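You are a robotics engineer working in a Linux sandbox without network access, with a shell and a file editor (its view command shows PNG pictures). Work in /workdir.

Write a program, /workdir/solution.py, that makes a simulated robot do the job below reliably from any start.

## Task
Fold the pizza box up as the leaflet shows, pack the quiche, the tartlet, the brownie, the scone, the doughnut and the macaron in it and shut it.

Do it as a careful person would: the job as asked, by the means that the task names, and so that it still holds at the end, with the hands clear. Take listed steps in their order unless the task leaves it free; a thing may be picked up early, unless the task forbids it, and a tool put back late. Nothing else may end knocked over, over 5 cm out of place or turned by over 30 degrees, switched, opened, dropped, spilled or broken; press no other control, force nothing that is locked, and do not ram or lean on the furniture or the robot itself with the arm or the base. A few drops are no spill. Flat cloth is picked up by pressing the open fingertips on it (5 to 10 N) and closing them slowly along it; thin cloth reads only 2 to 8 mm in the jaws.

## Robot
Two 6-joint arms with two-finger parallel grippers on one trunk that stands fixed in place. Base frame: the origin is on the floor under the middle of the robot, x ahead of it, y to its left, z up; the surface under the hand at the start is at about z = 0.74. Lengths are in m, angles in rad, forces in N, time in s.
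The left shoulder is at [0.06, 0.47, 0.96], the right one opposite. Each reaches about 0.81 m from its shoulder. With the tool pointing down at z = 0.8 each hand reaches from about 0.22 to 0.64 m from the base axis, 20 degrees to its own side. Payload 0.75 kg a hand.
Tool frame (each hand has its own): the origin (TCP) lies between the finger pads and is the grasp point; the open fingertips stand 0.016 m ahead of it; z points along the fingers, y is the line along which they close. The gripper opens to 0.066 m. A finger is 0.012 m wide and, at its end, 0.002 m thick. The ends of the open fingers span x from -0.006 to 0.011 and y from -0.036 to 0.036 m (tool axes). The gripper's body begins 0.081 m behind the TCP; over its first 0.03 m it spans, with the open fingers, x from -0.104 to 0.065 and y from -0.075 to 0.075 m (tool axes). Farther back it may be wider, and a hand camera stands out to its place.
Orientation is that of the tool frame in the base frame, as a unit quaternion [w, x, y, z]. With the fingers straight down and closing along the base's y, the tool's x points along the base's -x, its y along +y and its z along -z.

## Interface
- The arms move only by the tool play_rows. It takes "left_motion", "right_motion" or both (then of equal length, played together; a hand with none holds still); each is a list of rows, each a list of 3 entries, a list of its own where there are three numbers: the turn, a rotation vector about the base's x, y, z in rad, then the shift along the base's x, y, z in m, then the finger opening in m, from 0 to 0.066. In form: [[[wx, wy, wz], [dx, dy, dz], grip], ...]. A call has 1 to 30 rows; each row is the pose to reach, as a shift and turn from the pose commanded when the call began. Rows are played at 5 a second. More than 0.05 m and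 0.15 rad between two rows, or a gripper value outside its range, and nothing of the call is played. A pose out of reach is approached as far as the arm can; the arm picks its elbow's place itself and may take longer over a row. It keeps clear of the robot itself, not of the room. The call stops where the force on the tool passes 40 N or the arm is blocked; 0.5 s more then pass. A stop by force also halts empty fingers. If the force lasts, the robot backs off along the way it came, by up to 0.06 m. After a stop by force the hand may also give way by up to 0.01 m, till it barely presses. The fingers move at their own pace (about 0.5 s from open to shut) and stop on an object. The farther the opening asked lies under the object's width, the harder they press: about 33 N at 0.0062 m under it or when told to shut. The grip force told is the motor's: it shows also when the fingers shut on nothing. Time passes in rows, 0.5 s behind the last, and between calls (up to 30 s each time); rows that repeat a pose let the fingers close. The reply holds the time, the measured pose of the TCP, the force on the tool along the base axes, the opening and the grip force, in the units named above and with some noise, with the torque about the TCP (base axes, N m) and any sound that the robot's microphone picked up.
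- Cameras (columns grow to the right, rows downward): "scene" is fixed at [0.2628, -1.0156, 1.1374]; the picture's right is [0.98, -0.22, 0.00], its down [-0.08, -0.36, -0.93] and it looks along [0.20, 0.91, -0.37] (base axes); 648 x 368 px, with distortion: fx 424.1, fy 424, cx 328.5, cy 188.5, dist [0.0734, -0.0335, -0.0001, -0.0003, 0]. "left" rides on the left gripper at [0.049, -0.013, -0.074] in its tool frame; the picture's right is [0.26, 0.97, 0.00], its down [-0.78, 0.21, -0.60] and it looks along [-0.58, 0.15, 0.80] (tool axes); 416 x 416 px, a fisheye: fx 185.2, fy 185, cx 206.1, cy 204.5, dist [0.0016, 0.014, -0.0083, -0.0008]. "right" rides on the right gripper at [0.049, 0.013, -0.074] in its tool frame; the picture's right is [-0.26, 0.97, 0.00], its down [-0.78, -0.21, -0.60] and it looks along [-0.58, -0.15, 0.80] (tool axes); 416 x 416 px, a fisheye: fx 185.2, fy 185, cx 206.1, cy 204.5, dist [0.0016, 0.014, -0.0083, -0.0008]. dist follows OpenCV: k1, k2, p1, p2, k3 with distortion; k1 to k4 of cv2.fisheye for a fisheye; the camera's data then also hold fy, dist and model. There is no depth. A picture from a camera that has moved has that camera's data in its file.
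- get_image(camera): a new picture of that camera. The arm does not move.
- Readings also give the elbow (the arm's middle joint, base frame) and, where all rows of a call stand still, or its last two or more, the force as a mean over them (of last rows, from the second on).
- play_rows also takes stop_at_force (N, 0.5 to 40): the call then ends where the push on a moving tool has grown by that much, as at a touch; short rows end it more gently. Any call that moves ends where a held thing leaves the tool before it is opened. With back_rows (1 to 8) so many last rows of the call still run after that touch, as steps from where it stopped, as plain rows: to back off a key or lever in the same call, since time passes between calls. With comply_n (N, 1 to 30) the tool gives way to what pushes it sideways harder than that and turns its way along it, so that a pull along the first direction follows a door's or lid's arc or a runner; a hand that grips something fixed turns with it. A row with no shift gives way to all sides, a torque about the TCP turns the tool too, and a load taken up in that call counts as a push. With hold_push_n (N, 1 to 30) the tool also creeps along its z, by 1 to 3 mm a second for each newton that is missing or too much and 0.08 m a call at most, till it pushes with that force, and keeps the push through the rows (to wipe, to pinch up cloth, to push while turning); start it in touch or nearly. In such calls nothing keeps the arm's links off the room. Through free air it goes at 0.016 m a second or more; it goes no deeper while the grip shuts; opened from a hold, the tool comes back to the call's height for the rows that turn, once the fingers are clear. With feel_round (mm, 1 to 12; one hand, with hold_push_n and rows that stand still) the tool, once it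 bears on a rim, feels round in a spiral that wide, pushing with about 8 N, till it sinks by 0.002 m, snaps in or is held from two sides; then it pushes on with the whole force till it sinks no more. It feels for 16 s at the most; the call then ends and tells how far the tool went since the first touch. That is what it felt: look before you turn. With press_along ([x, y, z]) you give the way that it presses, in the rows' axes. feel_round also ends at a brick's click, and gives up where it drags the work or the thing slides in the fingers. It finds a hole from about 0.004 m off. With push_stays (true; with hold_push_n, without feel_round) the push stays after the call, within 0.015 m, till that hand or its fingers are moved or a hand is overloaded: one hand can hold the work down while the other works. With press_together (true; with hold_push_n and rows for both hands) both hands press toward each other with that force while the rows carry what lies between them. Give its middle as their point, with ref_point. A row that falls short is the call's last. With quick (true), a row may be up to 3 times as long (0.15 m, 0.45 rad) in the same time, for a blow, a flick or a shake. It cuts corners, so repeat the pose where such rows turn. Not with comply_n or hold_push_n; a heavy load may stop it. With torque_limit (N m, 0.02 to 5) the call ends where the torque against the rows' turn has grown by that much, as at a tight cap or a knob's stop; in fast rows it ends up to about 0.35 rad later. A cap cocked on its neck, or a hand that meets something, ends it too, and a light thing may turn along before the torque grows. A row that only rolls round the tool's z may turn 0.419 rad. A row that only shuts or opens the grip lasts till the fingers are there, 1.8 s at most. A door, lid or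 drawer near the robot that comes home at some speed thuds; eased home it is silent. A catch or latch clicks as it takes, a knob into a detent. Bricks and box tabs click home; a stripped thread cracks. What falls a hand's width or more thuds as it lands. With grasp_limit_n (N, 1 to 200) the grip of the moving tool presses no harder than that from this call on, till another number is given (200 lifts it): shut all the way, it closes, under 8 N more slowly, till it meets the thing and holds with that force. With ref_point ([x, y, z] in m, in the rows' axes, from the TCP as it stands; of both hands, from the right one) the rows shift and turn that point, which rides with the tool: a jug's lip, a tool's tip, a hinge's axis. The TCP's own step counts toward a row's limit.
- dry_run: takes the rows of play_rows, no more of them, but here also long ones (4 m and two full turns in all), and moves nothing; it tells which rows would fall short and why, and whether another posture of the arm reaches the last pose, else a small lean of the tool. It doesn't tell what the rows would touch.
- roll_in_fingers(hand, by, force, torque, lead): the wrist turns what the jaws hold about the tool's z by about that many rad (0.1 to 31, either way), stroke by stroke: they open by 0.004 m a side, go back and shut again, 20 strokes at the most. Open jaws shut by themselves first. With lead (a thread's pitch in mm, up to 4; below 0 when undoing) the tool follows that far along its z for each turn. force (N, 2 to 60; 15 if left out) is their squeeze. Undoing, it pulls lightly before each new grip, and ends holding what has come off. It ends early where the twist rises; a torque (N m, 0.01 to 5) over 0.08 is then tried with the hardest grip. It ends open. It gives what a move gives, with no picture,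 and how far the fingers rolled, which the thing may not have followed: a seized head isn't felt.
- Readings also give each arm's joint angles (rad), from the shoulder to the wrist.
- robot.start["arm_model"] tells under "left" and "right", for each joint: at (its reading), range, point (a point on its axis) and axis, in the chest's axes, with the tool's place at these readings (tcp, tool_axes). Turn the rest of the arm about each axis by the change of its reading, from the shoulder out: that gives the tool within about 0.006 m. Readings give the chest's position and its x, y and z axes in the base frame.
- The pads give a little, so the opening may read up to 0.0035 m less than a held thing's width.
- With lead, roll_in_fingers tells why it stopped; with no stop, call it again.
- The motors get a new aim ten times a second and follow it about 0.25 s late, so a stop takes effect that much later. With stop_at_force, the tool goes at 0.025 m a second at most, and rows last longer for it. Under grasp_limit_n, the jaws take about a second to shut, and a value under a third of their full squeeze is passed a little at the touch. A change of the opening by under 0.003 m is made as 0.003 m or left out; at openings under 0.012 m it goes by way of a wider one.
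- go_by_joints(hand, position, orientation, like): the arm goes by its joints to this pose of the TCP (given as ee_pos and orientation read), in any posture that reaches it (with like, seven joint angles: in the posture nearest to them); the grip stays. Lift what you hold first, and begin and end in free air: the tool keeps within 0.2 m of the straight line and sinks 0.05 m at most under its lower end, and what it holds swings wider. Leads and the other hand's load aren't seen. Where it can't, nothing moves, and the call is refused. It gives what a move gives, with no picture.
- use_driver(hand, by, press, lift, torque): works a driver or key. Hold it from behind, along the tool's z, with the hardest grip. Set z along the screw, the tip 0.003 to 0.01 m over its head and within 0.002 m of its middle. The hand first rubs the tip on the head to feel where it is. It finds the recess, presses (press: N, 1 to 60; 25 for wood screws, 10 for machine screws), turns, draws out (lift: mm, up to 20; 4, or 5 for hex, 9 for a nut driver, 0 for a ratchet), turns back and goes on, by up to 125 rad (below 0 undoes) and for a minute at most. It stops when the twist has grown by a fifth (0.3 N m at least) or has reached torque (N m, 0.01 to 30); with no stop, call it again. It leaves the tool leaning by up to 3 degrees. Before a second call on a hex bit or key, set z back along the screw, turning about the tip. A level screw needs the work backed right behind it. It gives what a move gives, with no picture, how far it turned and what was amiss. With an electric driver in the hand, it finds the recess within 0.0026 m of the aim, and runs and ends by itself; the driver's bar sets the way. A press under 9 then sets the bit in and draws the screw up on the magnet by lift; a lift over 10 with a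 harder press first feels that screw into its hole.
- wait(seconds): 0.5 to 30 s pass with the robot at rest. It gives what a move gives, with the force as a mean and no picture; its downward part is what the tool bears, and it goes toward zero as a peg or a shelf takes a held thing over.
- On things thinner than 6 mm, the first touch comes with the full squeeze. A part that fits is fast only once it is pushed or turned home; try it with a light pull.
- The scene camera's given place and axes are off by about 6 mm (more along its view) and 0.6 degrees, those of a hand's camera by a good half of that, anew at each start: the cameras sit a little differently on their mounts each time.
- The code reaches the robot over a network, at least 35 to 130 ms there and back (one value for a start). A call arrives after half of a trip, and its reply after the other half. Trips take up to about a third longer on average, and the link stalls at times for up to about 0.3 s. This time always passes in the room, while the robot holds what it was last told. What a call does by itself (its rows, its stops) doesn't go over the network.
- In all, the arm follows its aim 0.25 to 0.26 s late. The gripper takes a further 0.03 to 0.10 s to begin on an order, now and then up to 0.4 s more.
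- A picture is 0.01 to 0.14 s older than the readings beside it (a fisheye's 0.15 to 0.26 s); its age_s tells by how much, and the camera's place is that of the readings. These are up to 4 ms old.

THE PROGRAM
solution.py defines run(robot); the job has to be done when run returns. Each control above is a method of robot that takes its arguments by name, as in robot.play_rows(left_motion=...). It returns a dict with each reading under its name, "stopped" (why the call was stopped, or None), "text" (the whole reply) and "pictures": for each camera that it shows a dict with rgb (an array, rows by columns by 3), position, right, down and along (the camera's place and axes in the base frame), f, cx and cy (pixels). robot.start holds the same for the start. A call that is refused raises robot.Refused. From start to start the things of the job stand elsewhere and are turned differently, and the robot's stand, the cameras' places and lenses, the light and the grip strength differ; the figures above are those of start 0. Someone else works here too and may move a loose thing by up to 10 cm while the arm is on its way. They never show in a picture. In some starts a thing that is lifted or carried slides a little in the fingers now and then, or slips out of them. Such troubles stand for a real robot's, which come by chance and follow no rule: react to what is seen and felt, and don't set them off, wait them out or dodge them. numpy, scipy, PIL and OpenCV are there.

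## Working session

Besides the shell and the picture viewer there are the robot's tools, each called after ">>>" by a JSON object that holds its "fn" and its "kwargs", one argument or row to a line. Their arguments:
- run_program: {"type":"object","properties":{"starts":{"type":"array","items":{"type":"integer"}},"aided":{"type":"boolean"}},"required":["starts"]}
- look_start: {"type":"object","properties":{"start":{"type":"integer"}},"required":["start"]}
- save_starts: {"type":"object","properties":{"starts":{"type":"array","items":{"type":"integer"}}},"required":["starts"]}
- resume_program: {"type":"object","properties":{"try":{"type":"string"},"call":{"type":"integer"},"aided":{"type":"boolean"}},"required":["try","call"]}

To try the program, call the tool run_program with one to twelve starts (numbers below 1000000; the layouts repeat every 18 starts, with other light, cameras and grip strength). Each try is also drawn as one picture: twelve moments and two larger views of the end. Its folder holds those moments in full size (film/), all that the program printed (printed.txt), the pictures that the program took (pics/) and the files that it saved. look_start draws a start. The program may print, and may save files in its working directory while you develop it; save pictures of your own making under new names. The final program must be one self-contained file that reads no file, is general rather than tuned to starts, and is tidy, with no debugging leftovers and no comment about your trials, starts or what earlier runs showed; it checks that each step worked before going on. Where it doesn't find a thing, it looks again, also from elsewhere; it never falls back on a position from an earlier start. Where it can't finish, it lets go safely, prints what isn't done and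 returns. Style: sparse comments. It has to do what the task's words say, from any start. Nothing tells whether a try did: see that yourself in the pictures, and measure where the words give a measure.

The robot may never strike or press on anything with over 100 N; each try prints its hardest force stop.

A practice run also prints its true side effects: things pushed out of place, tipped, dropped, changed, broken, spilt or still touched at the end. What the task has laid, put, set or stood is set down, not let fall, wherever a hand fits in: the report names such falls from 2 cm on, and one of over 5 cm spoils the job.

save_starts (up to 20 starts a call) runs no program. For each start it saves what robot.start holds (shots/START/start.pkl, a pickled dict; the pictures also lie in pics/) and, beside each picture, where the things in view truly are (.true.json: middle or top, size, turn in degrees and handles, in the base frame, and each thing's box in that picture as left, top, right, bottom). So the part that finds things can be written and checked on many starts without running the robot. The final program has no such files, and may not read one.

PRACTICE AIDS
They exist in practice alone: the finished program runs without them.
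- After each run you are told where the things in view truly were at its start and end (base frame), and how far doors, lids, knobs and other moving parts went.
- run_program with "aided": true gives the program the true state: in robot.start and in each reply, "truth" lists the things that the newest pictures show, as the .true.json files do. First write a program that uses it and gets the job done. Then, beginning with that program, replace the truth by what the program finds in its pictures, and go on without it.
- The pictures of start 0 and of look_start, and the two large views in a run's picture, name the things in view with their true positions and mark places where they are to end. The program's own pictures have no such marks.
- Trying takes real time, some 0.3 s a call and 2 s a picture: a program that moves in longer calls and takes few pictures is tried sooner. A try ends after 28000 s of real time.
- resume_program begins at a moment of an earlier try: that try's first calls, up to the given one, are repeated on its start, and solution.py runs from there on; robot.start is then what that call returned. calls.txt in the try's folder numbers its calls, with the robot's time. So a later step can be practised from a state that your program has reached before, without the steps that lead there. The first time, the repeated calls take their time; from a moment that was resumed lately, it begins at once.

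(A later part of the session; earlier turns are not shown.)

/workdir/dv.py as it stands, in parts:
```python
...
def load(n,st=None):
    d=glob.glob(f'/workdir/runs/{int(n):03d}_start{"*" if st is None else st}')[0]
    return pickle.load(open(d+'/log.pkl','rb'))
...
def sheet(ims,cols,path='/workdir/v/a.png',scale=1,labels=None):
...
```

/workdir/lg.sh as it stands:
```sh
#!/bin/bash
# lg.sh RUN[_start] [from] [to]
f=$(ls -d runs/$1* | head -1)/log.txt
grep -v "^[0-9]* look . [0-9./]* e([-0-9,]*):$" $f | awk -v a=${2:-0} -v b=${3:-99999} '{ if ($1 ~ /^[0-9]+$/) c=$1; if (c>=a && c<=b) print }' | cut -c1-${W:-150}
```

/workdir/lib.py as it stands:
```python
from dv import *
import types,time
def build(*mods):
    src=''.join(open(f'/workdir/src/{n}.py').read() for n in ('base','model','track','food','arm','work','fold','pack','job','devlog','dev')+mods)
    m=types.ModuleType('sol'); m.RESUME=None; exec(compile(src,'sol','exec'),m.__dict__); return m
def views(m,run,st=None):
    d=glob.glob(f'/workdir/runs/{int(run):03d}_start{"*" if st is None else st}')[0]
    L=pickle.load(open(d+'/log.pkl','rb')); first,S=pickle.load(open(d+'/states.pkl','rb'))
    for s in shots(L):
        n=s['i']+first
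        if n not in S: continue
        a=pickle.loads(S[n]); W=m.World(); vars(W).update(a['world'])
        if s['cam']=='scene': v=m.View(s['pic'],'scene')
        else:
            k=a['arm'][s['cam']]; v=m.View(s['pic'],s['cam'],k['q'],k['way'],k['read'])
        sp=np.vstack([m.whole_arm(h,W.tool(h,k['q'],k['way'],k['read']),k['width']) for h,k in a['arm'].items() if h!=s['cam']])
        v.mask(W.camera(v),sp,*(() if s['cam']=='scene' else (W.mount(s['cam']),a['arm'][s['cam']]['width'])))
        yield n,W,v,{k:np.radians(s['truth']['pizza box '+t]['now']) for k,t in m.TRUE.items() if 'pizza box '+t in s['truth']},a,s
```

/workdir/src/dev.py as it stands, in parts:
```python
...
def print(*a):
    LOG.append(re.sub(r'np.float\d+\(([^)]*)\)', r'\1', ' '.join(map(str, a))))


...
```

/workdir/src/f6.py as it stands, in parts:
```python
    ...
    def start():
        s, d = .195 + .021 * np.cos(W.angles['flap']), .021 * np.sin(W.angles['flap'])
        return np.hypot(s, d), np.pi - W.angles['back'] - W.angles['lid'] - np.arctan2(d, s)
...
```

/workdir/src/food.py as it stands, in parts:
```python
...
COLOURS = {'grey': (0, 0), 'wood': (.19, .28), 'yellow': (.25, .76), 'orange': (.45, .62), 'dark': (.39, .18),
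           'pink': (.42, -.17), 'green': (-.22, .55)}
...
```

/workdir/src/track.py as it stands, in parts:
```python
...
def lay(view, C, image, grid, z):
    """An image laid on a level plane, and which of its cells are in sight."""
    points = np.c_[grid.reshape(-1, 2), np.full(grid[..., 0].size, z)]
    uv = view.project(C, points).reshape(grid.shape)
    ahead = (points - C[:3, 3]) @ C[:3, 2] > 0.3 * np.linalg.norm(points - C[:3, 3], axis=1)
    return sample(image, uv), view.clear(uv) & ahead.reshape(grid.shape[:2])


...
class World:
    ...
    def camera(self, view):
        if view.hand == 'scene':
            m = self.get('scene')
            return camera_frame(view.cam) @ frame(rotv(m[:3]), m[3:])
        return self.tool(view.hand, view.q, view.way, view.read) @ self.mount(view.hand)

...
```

>>> {"fn": "run_program", "kwargs": {
  "starts": [0,1,5,9,11,12],
  "aided": true
}}

```text
start 0: the program ran to its end; ended at 87 s after 66 calls; force stops 0; side effects: bake quiche was dropped, not set down; quiche was let fall 10 cm into its place; picture: runs/069_start0/film.png
truly, at the start (base frame, m): pizza box middle [0.435, -0.171, 0.741], turned 179.0 degrees; quiche middle [0.557, 0.168, 0.759], turned -24.0 degrees; pizza box inside top [0.435, -0.173, 0.743], turned 179.0 degrees; tartlet middle [0.632, 0.135, 0.759], turned -24.0 degrees; brownie middle [0.59, 0.243, 0.76], turned -24.0 degrees; scone middle [0.665, 0.21, 0.763], turned -24.0 degrees; doughnut middle [0.622, 0.318, 0.761], turned -24.0 degrees; macaron middle [0.697, 0.286, 0.761], turned -24.0 degrees; pizza box right front ear middle [0.316, -0.042, 0.741], turned to -0.0 degrees (shut 90.0, open 0.0); pizza box right side middle [0.313, -0.169, 0.741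], turned to 0.0 degrees (shut 90.0, open 0.0); pizza box front wall middle [0.437, -0.045, 0.741], turned to -0.0 degrees (shut 90.0, open 0.0); pizza box wall top middle [0.438, -0.016, 0.741], turned to -0.0 degrees (shut 90.0, open 0.0); pizza box inner wall middle [0.438, 0.012, 0.741], turned to 0.0 degrees (shut 90.0, open 0.0); pastry board middle [0.627, 0.227, 0.745], turned -24.0 degrees; pizza box right back ear middle [0.311, -0.295, 0.741], turned to 0.0 degrees (shut 90.0, open 0.0); pizza box left front ear middle [0.559, -0.046, 0.741], turned to -0.0 degrees (shut 90.0, open 0.0)
truly, at the end (base frame, m): pizza box middle [0.385, -0.113, 0.741], turned -179.0 degrees; quiche middle [0.348, -0.041, 0.752], turned -19.0 degrees; pizza box inside top [0.385, -0.115, 0.743], turned -179.0 degrees; tartlet middle [0.632, 0.135, 0.759], turned -24.0 degrees; brownie middle [0.59, 0.243, 0.76], turned -24.0 degrees; scone middle [0.665, 0.21, 0.763], turned -24.0 degrees; doughnut middle [0.622, 0.318, 0.761], turned -24.0 degrees; macaron middle [0.697, 0.286, 0.761], turned -24.0 degrees; pizza box front wall middle [0.382, 0.013, 0.742], turned to 0.1 degrees (shut 90.0, open 0.0); pizza box wall top middle [0.382, 0.042, 0.742], turned to -0.0 degrees (shut 90.0, open 0.0); pizza box right front ear middle [0.261, 0.011, 0.742], turned to -0.0 degrees (shut 90.0, open 0.0); pizza box right side middle [0.264, -0.116, 0.742], turned to 0.1 degrees (shut 90.0, open 0.0); pizza box inner wall middle [0.381, 0.07, 0.742], turned to -0.0 degrees (shut 90.0, open 0.0); pizza box left front ear middle [0.504, 0.017, 0.742], turned to 0.2 degrees (shut 90.0, open 0.0); pizza box left side middle [0.507, -0.111, 0.742], turned to 0.4 degrees (shut 90.0, open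 0.0); pizza box back wall middle [0.388, -0.24, 0.742], turned to 0.0 degrees (shut 90.0, open 0.0)
truly, parts that move: pizza box right front ear turns from 90 (shut) to 0 (open) degrees: -0 at the start, -0 to -0 on the way, -0 at the end; pizza box right side turns from 90 (shut) to 0 (open) degrees: 0 at the start, 0 to 0.1 on the way, 0.1 at the end; pizza box front wall turns from 90 (shut) to 0 (open) degrees: -0 at the start, -0 to 0.2 on the way, 0.1 at the end; pizza box wall top turns from 90 (shut) to 0 (open) degrees: -0 at the start, -0 to -0 on the way, -0 at the end; pizza box inner wall turns from 90 (shut) to 0 (open) degrees: 0 at the start, 0 to 0 on the way, -0 at the end; pizza box right back ear turns from 90 (shut) to 0 (open) degrees: 0 at the start, 0 to 0.3 on the way, 0.3 at the end; pizza box left front ear turns from 90 (shut) to 0 (open) degrees: -0 at the start, -0 to 0.2 on the way, 0.2 at the end; pizza box right lid wing turns from 90 (shut) to 0 (open) degrees: 0 at the start, 0 to 0 on the way, 0 at the end
66 calls, cpu 19
quiche: out of reach
quiche: out of reach
quiche: out of reach
Traceback (most recent call last):
  File "solution.py", line 2143, in run
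    job(robot)
    ~~~^^^^^^^
  File "solution.py", line 2180, in job
    B.pack_all()
    ~~~~~~~~~~^^
  File "solution.py", line 1687, in pack_all
    self.attempt(name, partial(self.packed, name), partial(self.pack, name), 4)
    ~~~~~~~~~~~~^^^^^^^^^^^^^^^^^^^^^^^^^^^^^^^^^^^^^^^^^^^^^^^^^^^^^^^^^^^^^^^
  File "solution.py", line 1212, in attempt
    raise Failed(what)
<run_path>.Failed: quiche

start 1: the program ran to its end; ended at 73 s after 51 calls; force stops 0; side effects: none; picture: runs/069_start1/film.png
truly, at the start (base frame, m): pizza box middle [0.509, -0.207, 0.741], turned -167.0 degrees; quiche middle [0.398, 0.144, 0.759], turned -12.0 degrees; pizza box inside top [0.51, -0.208, 0.743], turned -167.0 degrees; tartlet middle [0.478, 0.127, 0.759], turned -12.0 degrees; brownie middle [0.415, 0.224, 0.76], turned -12.0 degrees; scone middle [0.495, 0.207, 0.763], turned -12.0 degrees; doughnut middle [0.433, 0.304, 0.761], turned -12.0 degrees; macaron middle [0.513, 0.287, 0.761], turned -12.0 degrees; pastry board middle [0.455, 0.216, 0.745], turned -12.0 degrees; pizza box right front ear middle [0.362, -0.11, 0.741], turned to -0.0 degrees (shut 90.0, open 0.0); pizza box right side middle [0.391, -0.234, 0.741], turned to 0.0 degrees (shut 90.0, open 0.0); pizza box inner wall middle [0.468, -0.028, 0.741], turned to 0.0 degrees (shut 90.0, open 0.0); pizza box wall top middle [0.474, -0.055, 0.741], turned to -0.0 degrees (shut 90.0, open 0.0); pizza box front wall middle [0.48, -0.083, 0.741], turned to -0.0 degrees (shut 90.0, open 0.0); pizza box right back ear middle [0.42, -0.357, 0.741], turned to 0.0 degrees (shut 90.0, open 0.0)
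truly, at the end (base frame, m): pizza box middle [0.381, -0.18, 0.741], turned -158.0 degrees; quiche middle [0.398, 0.144, 0.759], turned -12.0 degrees; pizza box inside top [0.382, -0.181, 0.743], turned -158.0 degrees; tartlet middle [0.478, 0.127, 0.759], turned -12.0 degrees; brownie middle [0.415, 0.224, 0.76], turned -12.0 degrees; scone middle [0.495, 0.207, 0.763], turned -12.0 degrees; doughnut middle [0.433, 0.304, 0.761], turned -12.0 degrees; macaron middle [0.513, 0.287, 0.761], turned -12.0 degrees; pizza box back wall middle [0.428, -0.297, 0.741], turned to 0.0 degrees (shut 90.0, open 0.0); pizza box right back ear middle [0.315, -0.342, 0.742], turned to 0.2 degrees (shut 90.0, open 0.0); pizza box right side middle [0.268, -0.224, 0.742], turned to 0.3 degrees (shut 90.0, open 0.0); pizza box left back ear middle [0.541, -0.252, 0.742], turned to 0.3 degrees (shut 90.0, open 0.0); pizza box left side middle [0.494, -0.135, 0.742], turned to 0.3 degrees (shut 90.0, open 0.0); pizza box lid middle [0.473, -0.41, 0.741], turned to -0.0 degrees (shut 90.0, open 0.0); pizza box right lid wing middle [0.37, -0.455, 0.742], turned to 0.1 degrees (shut 90.0, open 0.0); pizza box front wall middle [0.335, -0.062, 0.742], turned to 0.0 degrees (shut 90.0, open 0.0)
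truly, parts that move: pizza box right front ear turns from 90 (shut) to 0 (open) degrees: -0 at the start, -0 to -0 on the way, 0 at the end; pizza box right side turns from 90 (shut) to 0 (open) degrees: 0 at the start, 0 to 0.3 on the way, 0.3 at the end; pizza box inner wall turns from 90 (shut) to 0 (open) degrees: 0 at the start, 0 to 0 on the way, 0 at the end; pizza box wall top turns from 90 (shut) to 0 (open) degrees: -0 at the start, -0 to -0 on the way, 0 at the end; pizza box front wall turns from 90 (shut) to 0 (open) degrees: -0 at the start, -0 to -0 on the way, 0 at the end; pizza box right back ear turns from 90 (shut) to 0 (open) degrees: 0 at the start, 0 to 0.2 on the way, 0.2 at the end; pizza box right lid wing turns from 90 (shut) to 0 (open) degrees: 0 at the start, 0 to 0.1 on the way, 0.1 at the end; pizza box back wall turns from 90 (shut) to 0 (open) degrees: -0 at the start, -0 to -0 on the way, 0 at the end
51 calls, cpu 17
quiche: out of reach
quiche: out of reach
quiche: out of reach
Traceback (most recent call last):
  File "solution.py", line 2143, in run
    job(robot)
    ~~~^^^^^^^
  File "solution.py", line 2180, in job
    B.pack_all()
    ~~~~~~~~~~^^
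  File "solution.py", line 1687, in pack_all
    self.attempt(name, partial(self.packed, name), partial(self.pack, name), 4)
    ~~~~~~~~~~~~^^^^^^^^^^^^^^^^^^^^^^^^^^^^^^^^^^^^^^^^^^^^^^^^^^^^^^^^^^^^^^^
  File "solution.py", line 1212, in attempt
    raise Failed(what)
<run_path>.Failed: quiche

start 5: the program ran to its end; ended at 82 s after 61 calls; force stops 0; side effects: none; picture: runs/069_start5/film.png
truly, at the start (base frame, m): pizza box middle [0.439, -0.247, 0.741], turned -169.0 degrees; quiche middle [0.44, 0.303, 0.759], turned -122.0 degrees; pizza box inside top [0.44, -0.249, 0.743], turned -169.0 degrees; tartlet middle [0.397, 0.233, 0.759], turned -122.0 degrees; brownie middle [0.51, 0.26, 0.76], turned -122.0 degrees; scone middle [0.467, 0.19, 0.763], turned -122.0 degrees; doughnut middle [0.58, 0.217, 0.761], turned -122.0 degrees; macaron middle [0.537, 0.147, 0.761], turned -122.0 degrees; pizza box right front ear middle [0.295, -0.146, 0.741], turned to -0.0 degrees (shut 90.0, open 0.0); pizza box wall top middle [0.409, -0.095, 0.741], turned to -0.0 degrees (shut 90.0, open 0.0); pizza box inner wall middle [0.404, -0.067, 0.741], turned to 0.0 degrees (shut 90.0, open 0.0); pizza box front wall middle [0.415, -0.123, 0.741], turned to -0.0 degrees (shut 90.0, open 0.0); pastry board middle [0.489, 0.225, 0.745], turned -122.0 degrees; pizza box right side middle [0.32, -0.271, 0.741], turned to 0.0 degrees (shut 90.0, open 0.0); pizza box left front ear middle [0.534, -0.098, 0.741], turned to -0.0 degrees (shut 90.0, open 0.0); pizza box left side middle [0.559, -0.223, 0.741], turned to 0.0 degrees (shut 90.0, open 0.0)
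truly, at the end (base frame, m): pizza box middle [0.383, -0.165, 0.741], turned -166.0 degrees; quiche middle [0.44, 0.303, 0.759], turned -122.0 degrees; pizza box inside top [0.383, -0.167, 0.743], turned -166.0 degrees; tartlet middle [0.397, 0.233, 0.759], turned -122.0 degrees; brownie middle [0.51, 0.26, 0.76], turned -122.0 degrees; scone middle [0.467, 0.19, 0.763], turned -122.0 degrees; doughnut middle [0.58, 0.217, 0.761], turned -122.0 degrees; macaron middle [0.537, 0.147, 0.761], turned -122.0 degrees; pizza box right side middle [0.265, -0.195, 0.742], turned to 0.3 degrees (shut 90.0, open 0.0); pizza box right front ear middle [0.234, -0.071, 0.742], turned to 0.0 degrees (shut 90.0, open 0.0); pizza box front wall middle [0.352, -0.042, 0.741], turned to -0.0 degrees (shut 90.0, open 0.0); pizza box wall top middle [0.346, -0.015, 0.741], turned to 0.0 degrees (shut 90.0, open 0.0); pizza box right back ear middle [0.295, -0.317, 0.742], turned to 0.4 degrees (shut 90.0, open 0.0); pizza box back wall middle [0.413, -0.289, 0.742], turned to 0.0 degrees (shut 90.0, open 0.0); pizza box inner wall middle [0.339, 0.012, 0.742], turned to -0.0 degrees (shut 90.0, open 0.0); pizza box left side middle [0.501, -0.136, 0.742], turned to 0.4 degrees (shut 90.0, open 0.0)
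truly, parts that move: pizza box right front ear turns from 90 (shut) to 0 (open) degrees: -0 at the start, -0 to -0 on the way, 0 at the end; pizza box wall top turns from 90 (shut) to 0 (open) degrees: -0 at the start, -0 to -0 on the way, 0 at the end; pizza box inner wall turns from 90 (shut) to 0 (open) degrees: 0 at the start, 0 to 0 on the way, -0 at the end; pizza box front wall turns from 90 (shut) to 0 (open) degrees: -0 at the start, -0 to -0 on the way, -0 at the end; pizza box right side turns from 90 (shut) to 0 (open) degrees: 0 at the start, 0 to 0.3 on the way, 0.3 at the end; pizza box left front ear turns from 90 (shut) to 0 (open) degrees: -0 at the start, -0 to 0.1 on the way, 0.1 at the end; pizza box left side turns from 90 (shut) to 0 (open) degrees: 0 at the start, 0 to 0.4 on the way, 0.4 at the end; pizza box right back ear turns from 90 (shut) to 0 (open) degrees: 0 at the start, 0 to 0.4 on the way, 0.4 at the end
61 calls, cpu 18
quiche: out of reach
quiche: out of reach
quiche: out of reach
Traceback (most recent call last):
  File "solution.py", line 2143, in run
    job(robot)
    ~~~^^^^^^^
  File "solution.py", line 2180, in job
    B.pack_all()
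    ~~~~~~~~~~^^
  File "solution.py", line 1687, in pack_all
    self.attempt(name, partial(self.packed, name), partial(self.pack, name), 4)
    ~~~~~~~~~~~~^^^^^^^^^^^^^^^^^^^^^^^^^^^^^^^^^^^^^^^^^^^^^^^^^^^^^^^^^^^^^^^
  File "solution.py", line 1212, in attempt
    raise Failed(what)
<run_path>.Failed: quiche

start 9: the program ran to its end; ended at 77 s after 57 calls; force stops 1, the hardest at 40 N; side effects: none; picture: runs/069_start9/film.png
truly, at the start (base frame, m): pizza box middle [0.45, -0.124, 0.741], turned -176.0 degrees; quiche middle [0.623, 0.323, 0.759], turned 153.0 degrees; pizza box inside top [0.45, -0.126, 0.743], turned -176.0 degrees; tartlet middle [0.551, 0.361, 0.759], turned 153.0 degrees; brownie middle [0.586, 0.25, 0.76], turned 153.0 degrees; scone middle [0.513, 0.288, 0.763], turned 153.0 degrees; doughnut middle [0.548, 0.177, 0.761], turned 153.0 degrees; macaron middle [0.475, 0.215, 0.761], turned 153.0 degrees; pizza box right side middle [0.328, -0.133, 0.741], turned to 0.0 degrees (shut 90.0, open 0.0); pizza box right front ear middle [0.319, -0.006, 0.741], turned to -0.0 degrees (shut 90.0, open 0.0); pizza box front wall middle [0.44, 0.002, 0.741], turned to -0.0 degrees (shut 90.0, open 0.0); pizza box wall top middle [0.438, 0.03, 0.741], turned to -0.0 degrees (shut 90.0, open 0.0); pizza box inner wall middle [0.436, 0.058, 0.741], turned to 0.0 degrees (shut 90.0, open 0.0); pizza box right back ear middle [0.338, -0.259, 0.741], turned to 0.0 degrees (shut 90.0, open 0.0); pizza box back wall middle [0.459, -0.251, 0.741], turned to -0.0 degrees (shut 90.0, open 0.0); pizza box left side middle [0.571, -0.116, 0.741], turned to 0.0 degrees (shut 90.0, open 0.0)
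truly, at the end (base frame, m): pizza box middle [0.36, -0.117, 0.741], turned -170.0 degrees; quiche middle [0.623, 0.323, 0.759], turned 153.0 degrees; pizza box inside top [0.361, -0.118, 0.743], turned -170.0 degrees; tartlet middle [0.551, 0.361, 0.759], turned 153.0 degrees; brownie middle [0.586, 0.25, 0.76], turned 153.0 degrees; scone middle [0.513, 0.288, 0.763], turned 153.0 degrees; doughnut middle [0.548, 0.177, 0.761], turned 153.0 degrees; macaron middle [0.475, 0.215, 0.761], turned 153.0 degrees; pizza box front wall middle [0.338, 0.008, 0.742], turned to 0.0 degrees (shut 90.0, open 0.0); pizza box right side middle [0.241, -0.138, 0.742], turned to 0.2 degrees (shut 90.0, open 0.0); pizza box wall top middle [0.333, 0.036, 0.742], turned to -0.0 degrees (shut 90.0, open 0.0); pizza box right front ear middle [0.218, -0.013, 0.742], turned to -0.0 degrees (shut 90.0, open 0.0); pizza box inner wall middle [0.328, 0.063, 0.742], turned to -0.0 degrees (shut 90.0, open 0.0); pizza box left side middle [0.48, -0.095, 0.742], turned to 0.3 degrees (shut 90.0, open 0.0); pizza box left front ear middle [0.457, 0.03, 0.742], turned to 0.0 degrees (shut 90.0, open 0.0); pizza box back wall middle [0.383, -0.242, 0.742], turned to 0.0 degrees (shut 90.0, open 0.0)
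truly, parts that move: pizza box right side turns from 90 (shut) to 0 (open) degrees: 0 at the start, 0 to 0.2 on the way, 0.2 at the end; pizza box right front ear turns from 90 (shut) to 0 (open) degrees: -0 at the start, -0 to -0 on the way, -0 at the end; pizza box front wall turns from 90 (shut) to 0 (open) degrees: -0 at the start, -0 to 0.1 on the way, 0 at the end; pizza box wall top turns from 90 (shut) to 0 (open) degrees: -0 at the start, -0 to -0 on the way, -0 at the end; pizza box inner wall turns from 90 (shut) to 0 (open) degrees: 0 at the start, 0 to 0 on the way, -0 at the end; pizza box right back ear turns from 90 (shut) to 0 (open) degrees: 0 at the start, 0 to 0.6 on the way, 0.6 at the end; pizza box back wall turns from 90 (shut) to 0 (open) degrees: -0 at the start, -0 to 0.1 on the way, 0 at the end; pizza box left side turns from 90 (shut) to 0 (open) degrees: 0 at the start, 0 to 0.3 on the way, 0.3 at the end
57 calls, cpu 18
quiche: stopped in row 5 (right hand): the force on the tool passed its limit at 40 N (the readings are from after the stop); the commanded pose is now the measured one
quiche: out of reach
quiche: out of reach
Traceback (most recent call last):
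  File "solution.py", line 2143, in run
    job(robot)
    ~~~^^^^^^^
  File "solution.py", line 2180, in job
    B.pack_all()
    ~~~~~~~~~~^^
  File "solution.py", line 1687, in pack_all
    self.attempt(name, partial(self.packed, name), partial(self.pack, name), 4)
    ~~~~~~~~~~~~^^^^^^^^^^^^^^^^^^^^^^^^^^^^^^^^^^^^^^^^^^^^^^^^^^^^^^^^^^^^^^^
  File "solution.py", line 1212, in attempt
    raise Failed(what)
<run_path>.Failed: quiche

start 11: the program ran to its end; ended at 183 s after 117 calls; force stops 0; side effects: quiche was let fall 3 cm into its place; picture: runs/069_start11/film.png
truly, at the start (base frame, m): pizza box middle [0.386, -0.155, 0.741], turned 179.0 degrees; quiche middle [0.513, 0.327, 0.759], turned -131.0 degrees; pizza box inside top [0.386, -0.157, 0.743], turned 179.0 degrees; tartlet middle [0.459, 0.266, 0.759], turned -131.0 degrees; brownie middle [0.575, 0.273, 0.76], turned -131.0 degrees; scone middle [0.521, 0.212, 0.763], turned -131.0 degrees; doughnut middle [0.636, 0.219, 0.761], turned -131.0 degrees; macaron middle [0.582, 0.158, 0.761], turned -131.0 degrees; pastry board middle [0.548, 0.243, 0.745], turned -131.0 degrees; pizza box front wall middle [0.388, -0.028, 0.741], turned to -0.0 degrees (shut 90.0, open 0.0); pizza box wall top middle [0.388, 0.0, 0.741], turned to -0.0 degrees (shut 90.0, open 0.0); pizza box inner wall middle [0.389, 0.028, 0.741], turned to 0.0 degrees (shut 90.0, open 0.0); pizza box right front ear middle [0.266, -0.025, 0.741], turned to -0.0 degrees (shut 90.0, open 0.0); pizza box left front ear middle [0.509, -0.029, 0.741], turned to -0.0 degrees (shut 90.0, open 0.0); pizza box right side middle [0.264, -0.153, 0.741], turned to 0.0 degrees (shut 90.0, open 0.0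); pizza box left side middle [0.507, -0.157, 0.741], turned to 0.0 degrees (shut 90.0, open 0.0)
truly, at the end (base frame, m): pizza box middle [0.378, -0.092, 0.741], turned 180.0 degrees; quiche middle [0.41, -0.145, 0.752], turned -153.0 degrees; pizza box inside top [0.378, -0.093, 0.743], turned 180.0 degrees; tartlet middle [0.344, -0.164, 0.752], turned -166.0 degrees; brownie middle [0.411, -0.091, 0.753], turned -172.0 degrees; scone middle [0.347, -0.091, 0.756], turned -142.0 degrees; doughnut middle [0.415, -0.044, 0.754], turned 167.0 degrees; macaron middle [0.343, -0.04, 0.754], turned 170.0 degrees; pizza box front wall middle [0.378, 0.035, 0.742], turned to 0.0 degrees (shut 90.0, open 0.0); pizza box right side middle [0.256, -0.091, 0.742], turned to 0.3 degrees (shut 90.0, open 0.0); pizza box wall top middle [0.378, 0.064, 0.742], turned to 0.0 degrees (shut 90.0, open 0.0); pizza box right front ear middle [0.256, 0.036, 0.742], turned to -0.0 degrees (shut 90.0, open 0.0); pizza box inner wall middle [0.378, 0.091, 0.742], turned to 0.0 degrees (shut 90.0, open 0.0); pizza box left side middle [0.499, -0.092, 0.742], turned to 0.3 degrees (shut 90.0, open 0.0); pizza box left front ear middle [0.499, 0.036, 0.742], turned to 0.0 degrees (shut 90.0, open 0.0); pizza box back wall middle [0.377, -0.218, 0.741], turned to 0.0 degrees (shut 90.0, open 0.0)
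truly, parts that move: pizza box front wall turns from 90 (shut) to 0 (open) degrees: -0 at the start, -0 to 0.1 on the way, 0 at the end; pizza box wall top turns from 90 (shut) to 0 (open) degrees: -0 at the start, -0 to -0 on the way, 0 at the end; pizza box inner wall turns from 90 (shut) to 0 (open) degrees: 0 at the start, 0 to 0 on the way, 0 at the end; pizza box right front ear turns from 90 (shut) to 0 (open) degrees: -0 at the start, -0 to -0 on the way, -0 at the end; pizza box left front ear turns from 90 (shut) to 0 (open) degrees: -0 at the start, -0 to -0 on the way, 0 at the end; pizza box right side turns from 90 (shut) to 0 (open) degrees: 0 at the start, 0 to 0.3 on the way, 0.3 at the end; pizza box left side turns from 90 (shut) to 0 (open) degrees: 0 at the start, 0 to 0.3 on the way, 0.3 at the end; pizza box right back ear turns from 90 (shut) to 0 (open) degrees: 0 at the start, 0 to 0.3 on the way, 0.3 at the end
117 calls, cpu 22
quiche: row 3 (row 3: joint 2 at its end (1 is at the shoulder); short by 0.01 m and 0.0 rad)

start 12: the program ran to its end; ended at 71 s after 53 calls; force stops 0; side effects: none; picture: runs/069_start12/film.png
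truly, at the start (base frame, m): pizza box middle [0.498, -0.194, 0.741], turned -169.0 degrees; quiche middle [0.39, 0.165, 0.759], turned -34.0 degrees; pizza box inside top [0.499, -0.196, 0.743], turned -169.0 degrees; tartlet middle [0.459, 0.119, 0.759], turned -34.0 degrees; brownie middle [0.436, 0.233, 0.76], turned -34.0 degrees; scone middle [0.504, 0.188, 0.763], turned -34.0 degrees; doughnut middle [0.481, 0.301, 0.761], turned -34.0 degrees; macaron middle [0.549, 0.256, 0.761], turned -34.0 degrees; pizza box right front ear middle [0.354, -0.093, 0.741], turned to -0.0 degrees (shut 90.0, open 0.0); pizza box wall top middle [0.467, -0.042, 0.741], turned to -0.0 degrees (shut 90.0, open 0.0); pizza box inner wall middle [0.462, -0.015, 0.741], turned to 0.0 degrees (shut 90.0, open 0.0); pizza box front wall middle [0.473, -0.07, 0.741], turned to -0.0 degrees (shut 90.0, open 0.0); pastry board middle [0.47, 0.21, 0.745], turned -34.0 degrees; pizza box right side middle [0.379, -0.218, 0.741], turned to 0.0 degrees (shut 90.0, open 0.0); pizza box left front ear middle [0.592, -0.045, 0.741], turned to -0.0 degrees (shut 90.0, open 0.0); pizza box right back ear middle [0.404, -0.342, 0.741], turned to 0.0 degrees (shut 90.0, open 0.0)
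truly, at the end (base frame, m): pizza box middle [0.386, -0.193, 0.741], turned -161.0 degrees; quiche middle [0.39, 0.165, 0.759], turned -34.0 degrees; pizza box inside top [0.386, -0.194, 0.743], turned -161.0 degrees; tartlet middle [0.459, 0.119, 0.759], turned -34.0 degrees; brownie middle [0.436, 0.233, 0.76], turned -34.0 degrees; scone middle [0.504, 0.188, 0.763], turned -34.0 degrees; doughnut middle [0.481, 0.301, 0.761], turned -34.0 degrees; macaron middle [0.549, 0.256, 0.761], turned -34.0 degrees; pizza box right side middle [0.271, -0.233, 0.742], turned to 0.2 degrees (shut 90.0, open 0.0); pizza box right front ear middle [0.229, -0.112, 0.742], turned to 0.0 degrees (shut 90.0, open 0.0); pizza box front wall middle [0.344, -0.073, 0.742], turned to 0.0 degrees (shut 90.0, open 0.0); pizza box wall top middle [0.335, -0.046, 0.742], turned to 0.0 degrees (shut 90.0, open 0.0); pizza box right back ear middle [0.312, -0.352, 0.742], turned to 0.2 degrees (shut 90.0, open 0.0); pizza box inner wall middle [0.326, -0.02, 0.742], turned to 0.0 degrees (shut 90.0, open 0.0); pizza box back wall middle [0.427, -0.313, 0.741], turned to -0.0 degrees (shut 90.0, open 0.0); pizza box left side middle [0.501, -0.153, 0.742], turned to 0.2 degrees (shut 90.0, open 0.0)
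truly, parts that move: pizza box right front ear turns from 90 (shut) to 0 (open) degrees: -0 at the start, -0 to -0 on the way, 0 at the end; pizza box wall top turns from 90 (shut) to 0 (open) degrees: -0 at the start, -0 to -0 on the way, 0 at the end; pizza box inner wall turns from 90 (shut) to 0 (open) degrees: 0 at the start, 0 to 0 on the way, 0 at the end; pizza box front wall turns from 90 (shut) to 0 (open) degrees: -0 at the start, -0 to 0.1 on the way, 0 at the end; pizza box right side turns from 90 (shut) to 0 (open) degrees: 0 at the start, 0 to 0.2 on the way, 0.2 at the end; pizza box left front ear turns from 90 (shut) to 0 (open) degrees: -0 at the start, -0 to -0 on the way, -0 at the end; pizza box right back ear turns from 90 (shut) to 0 (open) degrees: 0 at the start, 0 to 0.2 on the way, 0.2 at the end; pizza box right lid wing turns from 90 (shut) to 0 (open) degrees: 0 at the start, 0 to 0.1 on the way, 0.1 at the end
53 calls, cpu 16
quiche: out of reach
quiche: out of reach
quiche: out of reach
Traceback (most recent call last):
  File "solution.py", line 2143, in run
    job(robot)
    ~~~^^^^^^^
  File "solution.py", line 2180, in job
    B.pack_all()
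    ~~~~~~~~~~^^
  File "solution.py", line 1687, in pack_all
    self.attempt(name, partial(self.packed, name), partial(self.pack, name), 4)
    ~~~~~~~~~~~~^^^^^^^^^^^^^^^^^^^^^^^^^^^^^^^^^^^^^^^^^^^^^^^^^^^^^^^^^^^^^^^
  File "solution.py", line 1212, in attempt
    raise Failed(what)
<run_path>.Failed: quiche
```

```bash
cd /workdir; ./lg.sh 069_start0 | grep -v "^ *File\|^ *~\|^ *self\.\|^ *job\|^ *B\.\|raise" | cut -c1-130 | head -40; echo; ./lg.sh 069_start11 | cut -c1-130 | grep -v "^[0-9]* look"; echo;  ./lg.sh 069_start9 | cut -c1-130 | sed -n 7,22p
```

```text
0 look s 0.88/360 e(-1,-1,-0): box(435,-171,741,-1,t0)
5 see quiche 0.99 (560,168,750) e(3,-0) z759 tilt0
5 MISSED tartlet
5 see brownie 0.95 (596,241,750) e(6,-2) z760 tilt0 turn e2
5 see scone 0.95 (663,211,750) e(-2,1) z763 tilt0
5 see doughnut 0.97 (621,316,750) e(-1,-2) z761 tilt0
5 see macaron 0.79 (693,283,750) e(-4,-3) z761 tilt0
5 == quiche:
  chose right [-0.02  0.  ] 0.2 cost 0.10 strain 0.00
13 pinned: r(2,-2,0) w0 g26 F(1,-2,20)
15 put at [ 0.375 -0.103 -0.029]: box(397,-111,741,1,t0) r(0,-1,-2) w0 g25 F(-0,-0,-2)
  chose right [-0.02  0.  ] 0.3 cost 0.05 strain 0.05
21 pinned: r(-1,-0,-1) w0 g25 F(-3,-3,16)
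23 put at [ 0.375 -0.102 -0.004]: box(389,-112,741,1,t0) r(2,-0,-0) w0 g25 F(0,1,-3)
  chose left 0.3 0.75 cost 4.43 strain 1.65
  chose left -1.14 0.75 cost 0.18 strain 0.00
29 see quiche 0.94 (562,164,750) e(5,-4) z759 tilt0
32 gripped: l(1,-1,-0) w49 g3 F(0,0,0)
34 look l 0.60/173 0.59/172 0.49/154 e(-1,-2,-1):
quiche: row 1 (row 1: joint 2 at its end (1 is at the shoulder); short by 0.01 m and 0.017 rad)
45 see quiche 0.99 (353,-42,743) e(1,-3) z752 tilt0
45 == quiche:
  chose right [-0.02  0.  ] 0.3 cost 0.07 strain 0.07
  touch 4
52 pinned: r(1,1,4) w0 g25 F(-1,-3,24)
54 put at [ 0.375 -0.114 -0.003]: box(385,-113,741,1,t0) r(2,-1,0) w0 g26 F(0,0,-1)
  chose left 0 0.6 cost 5.22 strain 1.94
quiche: out of reach
60 == quiche:
  chose left 0.3 0.75 cost 5.07 strain 1.81
quiche: out of reach
63 == quiche:
  chose left 0 0.6 cost 5.22 strain 1.93
quiche: out of reach
Traceback (most recent call last):
<run_path>.Failed: quiche


5 see quiche 0.97 (517,312,750) e(4,-15) z759 tilt0
5 see tartlet 0.83 (461,261,750) e(2,-5) z759 tilt0
5 see brownie 0.98 (583,252,750) e(8,-21) z760 tilt0 turn e-1
5 see scone 0.88 (526,192,750) e(5,-20) z763 tilt0
5 see doughnut 0.89 (637,206,750) e(1,-13) z761 tilt0
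5 see macaron 0.96 (586,140,750) e(4,-18) z761 tilt0
5 == quiche:
  chose right [-0.02  0.  ] 0.2 cost 0.10 strain 0.00
12 pinned: r(-0,-0,2) w0 g25 F(-2,-0,24)
14 put at [ 0.375 -0.102 -0.021]: box(379,-109,741,0,t0) r(-0,-3,-1) w0 g26 F(-0,-1,-1)
  chose left 0.3 0.75 cost 4.51 strain 1.67
  chose left -0.93 0.75 cost 0.18 strain 0.00
20 see quiche 0.97 (522,304,750) e(9,-23) z759 tilt0
23 gripped: l(1,-1,1) w49 g2 F(-2,0,4)
quiche: row 3 (row 3: joint 2 at its end (1 is at the shoulder); short by 0.01 m and 0.0 rad)
38 see quiche 0.96 (418,-166,743) e(7,-4) z752 tilt0
38 == tartlet:
  chose right [-0.02  0.  ] 0.3 cost 0.06 strain 0.06
47 pinned: r(1,-0,1) w0 g26 F(-2,-2,21)
49 put at [ 0.375 -0.081 -0.008]: box(378,-92,741,0,t0) r(2,-1,-3) w0 g25 F(0,0,-2)
  chose left 0 0.75 cost 1.10 strain 0.88
  chose left -1.08 0.75 cost 0.18 strain 0.00
55 see tartlet 0.77 (458,268,750) e(-2,2) z759 tilt0
58 gripped: l(2,0,2) w49 g3 F(1,-0,-1)
62 set: l(2,-3,3) w48 g5 F(-3,4,2)
64 see tartlet 0.86 (349,-161,743) e(5,3) z752 tilt0
64 == brownie:
  chose left 0.15 0.75 cost 1.07 strain 0.70
  chose left -0.4 0.75 cost 0.38 strain 0.38
67 see brownie 0.90 (587,262,750) e(11,-12) z760 tilt0 turn e-1
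72 gripped: l(-1,-1,-0) w41 g4 F(-0,0,1)
76 set: l(1,3,-2) w40 g3 F(-2,2,2)
78 see brownie 0.94 (418,-98,743) e(7,-7) z753 tilt0 turn e-1
78 == scone:
  chose left 0.15 0.68 cost 0.65 strain 0.30
  chose left -1.14 0.68 cost 0.18 strain 0.00
81 see scone 0.96 (528,204,750) e(6,-8) z763 tilt0
84 gripped: l(3,-1,-0) w39 g2 F(-2,1,1)
88 set: l(-1,-0,-1) w39 g4 F(-2,2,2)
90 see scone 0.99 (352,-95,743) e(5,-4) z756 tilt0
90 == doughnut:
  chose left 0 0.68 cost 0.62 strain 0.42
  chose left -0.43 0.6 cost 0.24 strain 0.20
93 see doughnut 0.99 (644,217,750) e(7,-2) z761 tilt0
98 gripped: l(-2,-1,-3) w44 g1 F(1,-0,-0)
102 set: l(1,0,1) w43 g4 F(-2,3,0)
104 see doughnut 0.90 (418,-45,743) e(3,-1) z754 tilt0
104 == macaron:
  chose left 0 0.6 cost 0.18 strain 0.00
  chose left -0.56 0.52 cost 0.19 strain 0.14
107 see macaron 1.00 (588,153,750) e(5,-5) z761 tilt0
111 gripped: l(-1,-1,-1) w42 g6 F(-2,1,1)
115 set: l(2,1,4) w42 g4 F(-1,4,6)
117 see macaron 1.00 (350,-42,743) e(7,-2) z754 tilt0

5 see doughnut 0.76 (616,143,750) e(68,-34) z761 tilt0
5 see macaron 0.79 (499,198,750) e(24,-17) z761 tilt0
5 == quiche:
  chose right [-0.02  0.  ] 0.3 cost 0.00 strain 0.00
  touch 3
12 pinned: r(-3,4,3) w0 g25 F(-3,-0,23)
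14 put at [ 0.375 -0.129  0.018]: box(379,-115,741,9,t0) r(-0,-1,-2) w0 g25 F(1,-0,-1)
  chose right [-0.02  0.  ] 0.2 cost 0.10 strain 0.00
20 pinned: r(1,0,2) w0 g25 F(-0,-2,19)
22 put at [ 0.375 -0.132  0.095]: box(366,-121,741,10,t0) r(2,0,0) w0 g26 F(0,0,-1)
  chose left 0 0.68 cost 5.43 strain 1.98
quiche: out of reach
28 look l 0.20/216 0.50/220 0.40/235 e(29,-37,2):
28 == quiche:
  chose right [-0.02  0.  ] 0.2 cost 0.10 strain 0.00
35 pinned: box(369,-118,741,10,t0) r(-0,-0,2) w0 g25 F(-5,-6,22)
```

```bash
cd /workdir; for s in 0 1 5 9 11 12; do echo "# $s"; head -9 runs/069_start$s/log.txt | cut -c1-110 | grep -v "==\|chose"; done; grep -A6 "^35 pinned" runs/069_start9/log.txt | cut -c1-150; python3 - <<'EOF'
import pickle
s=pickle.load(open('/workdir/shots/0/start.pkl','rb'))
for j in s['arm_model']['left']['joints'] if 'joints' in s['arm_model']['left'] else s['arm_model']['left'].items(): print(str(j)[:150])
EOF
```

```text
# 0
0 look s 0.88/360 e(-1,-1,-0): box(435,-171,741,-1,t0)
0 look r 0.93/269 e(-5,0,-0):
0 look l 0.90/130 e(-3,-2,-1):
5 see quiche 0.99 (560,168,750) e(3,-0) z759 tilt0
5 MISSED tartlet
5 see brownie 0.95 (596,241,750) e(6,-2) z760 tilt0 turn e2
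5 see scone 0.95 (663,211,750) e(-2,1) z763 tilt0
5 see doughnut 0.97 (621,316,750) e(-1,-2) z761 tilt0
5 see macaron 0.79 (693,283,750) e(-4,-3) z761 tilt0
# 1
0 look s 0.86/382 e(-0,3,1): box(509,-207,741,13,t0)
0 look r 0.87/215 e(-0,6,0):
0 look l 0.59/50 0.24/71 e(-0,5,0):
5 see quiche 0.81 (393,172,750) e(-5,28) z759 tilt0
5 see tartlet 0.65 (468,151,750) e(-10,24) z759 tilt0
5 see brownie 0.88 (413,228,750) e(-2,4) z760 tilt0 turn e0
5 see scone 0.93 (489,214,750) e(-6,7) z763 tilt0
5 see doughnut 0.99 (429,310,750) e(-4,6) z761 tilt0
5 see macaron 1.00 (509,292,750) e(-4,5) z761 tilt0
# 5
0 look s 0.89/391 e(6,-4,0): box(439,-247,741,11,t0)
0 look r 0.94/276 e(6,-6,0):
0 look l 0.09/103 0.89/89 e(6,-5,-0):
5 see quiche 0.95 (451,292,750) e(11,-11) z759 tilt0
5 see tartlet 0.82 (406,232,750) e(9,-1) z759 tilt0
5 see brownie 0.98 (521,244,750) e(11,-16) z760 tilt0 turn e0
5 see scone 0.94 (475,177,750) e(8,-13) z763 tilt0
5 see doughnut 0.81 (577,213,750) e(-3,-4) z761 tilt0
5 see macaron 0.97 (541,136,750) e(4,-11) z761 tilt0
# 9
0 look s 0.87/372 e(-10,-1,0): box(450,-124,741,4,t0)
0 look r 0.94/282 e(-3,2,-0):
0 look l 0.44/133 0.41/141 e(22,-25,-3):
5 see quiche 0.90 (685,353,740) e(62,30) z759 tilt0
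5 see tartlet 0.59 (595,378,740) e(44,17) z759 tilt0
5 see brownie 0.84 (655,228,750) e(69,-22) z760 tilt0 turn e30
5 see scone 0.72 (557,288,750) e(44,0) z763 tilt0
5 see doughnut 0.76 (616,143,750) e(68,-34) z761 tilt0
5 see macaron 0.79 (499,198,750) e(24,-17) z761 tilt0
# 11
0 look s 0.86/357 e(-1,-11,0): box(386,-155,741,-1,t0)
0 look r 0.95/307 e(6,-2,-0):
0 look l 0.83/40 e(7,-3,-0):
5 see quiche 0.97 (517,312,750) e(4,-15) z759 tilt0
5 see tartlet 0.83 (461,261,750) e(2,-5) z759 tilt0
5 see brownie 0.98 (583,252,750) e(8,-21) z760 tilt0 turn e-1
5 see scone 0.88 (526,192,750) e(5,-20) z763 tilt0
5 see doughnut 0.89 (637,206,750) e(1,-13) z761 tilt0
5 see macaron 0.96 (586,140,750) e(4,-18) z761 tilt0
# 12
0 look s 0.85/392 e(-1,-1,0): box(498,-194,741,11,t0)
0 look r 0.93/270 e(3,-2,0):
0 look l 0.89/118 e(1,-0,0):
5 see quiche 0.89 (394,178,750) e(4,13) z759 tilt0
5 see tartlet 0.71 (459,131,750) e(-0,12) z759 tilt0
5 see brownie 0.96 (439,229,750) e(3,-4) z760 tilt0 turn e2
5 see scone 0.98 (507,187,750) e(3,-1) z763 tilt0
5 see doughnut 0.98 (483,302,750) e(2,1) z761 tilt0
5 see macaron 0.98 (553,256,750) e(4,-0) z761 tilt0
35 pinned: box(369,-118,741,10,t0) r(-0,-0,2) w0 g25 F(-5,-6,22)
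  stop right in row 5 (right hand): the force on the tool passed 
quiche: stopped in row 5 (right hand): the force on the tool passed its limit at 40 N (the readings are from after the stop); the commanded pose is no
41 look r 0.85/201 e(27,-26,-2): box(362,-120,741,10,t0)
41 == quiche:
  chose right [-0.02  0.  ] 0.2 cost 0.10 strain 0.00
44 look r 0.86/106 e(24,-29,-3):
('at', [0.58957, 0.21118, 0.0, 1.51233, -0.0007, 1.44199, 0.58626])
('range', [[-3.05433, 3.05433], [-1.81514, 1.22173], [0.0, 0.0], [0.03491, 3.10669], [-3.05433, 3.05433], [-1.8326, 2.19911], [-3.05433, 3.05433]])
('point', [[0.06, 0.47, -0.048], [0.06, 0.47, 0.0], [0.06, 0.47, 0.0], [0.1607, 0.4027, 0.2809], [0.325, 0.2927, 0.2504], [0.4071, 0.2378, 0.2352], [0
('axis', [[0.0, 0.0, -1.0], [0.5561, 0.8311, 0.0], [0.0, 0.0, 0.0], [0.5561, 0.8311, 0.0], [-0.8215, 0.5496, 0.152], [0.5562, 0.8311, 0.0007], [0.0193
('slides', [False, False, False, False, False, False, False])
('tcp', [0.4033, 0.2405, 0.0356])
('tool_axes', [[-0.9998, 0.0025, 0.0186], [0.0027, 0.9999, 0.0138], [-0.0185, 0.0138, -0.9997]])
```

```bash
cd /workdir; cat > t24.py <<'EOF'
from lib import *
m=build()
ims=[];lab=[]
pal=np.array([(128,128,128),(200,170,130),(255,230,0),(255,120,0),(70,30,20),(255,100,200),(0,200,0),(120,0,160)],np.uint8)
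for arg in sys.argv[1:]:
  run,call=arg.split(':'); run,_,st=run.partition('/')
  for n,W,v,T,a,s in views(m,run,st or None):
    if n==int(call):
        C=W.camera(v); c=a['body']['board'][:3,3]
        steps=np.arange(-.15,.15,.001); grid=np.stack(np.meshgrid(steps,steps),-1)+c[:2]
        rgb,seen=m.lay(v,C,v.rgb,grid,0.766)
        hue=-np.diff(np.log(rgb+6),axis=2)
        near=np.argmin([np.linalg.norm((hue-k)*(1.4,1),axis=2) for k in m.COLOURS.values()],0)
        ims+= [rgb.clip(0,255).astype(np.uint8), pal[near]*seen[...,None]]; lab+=[arg,'']
sheet(ims,4,labels=lab)
EOF
python3 t24.py 069/0:5 069/1:5 069/5:5 069/9:5 069/11:5 069/12:5
```

```text
(no output)
```

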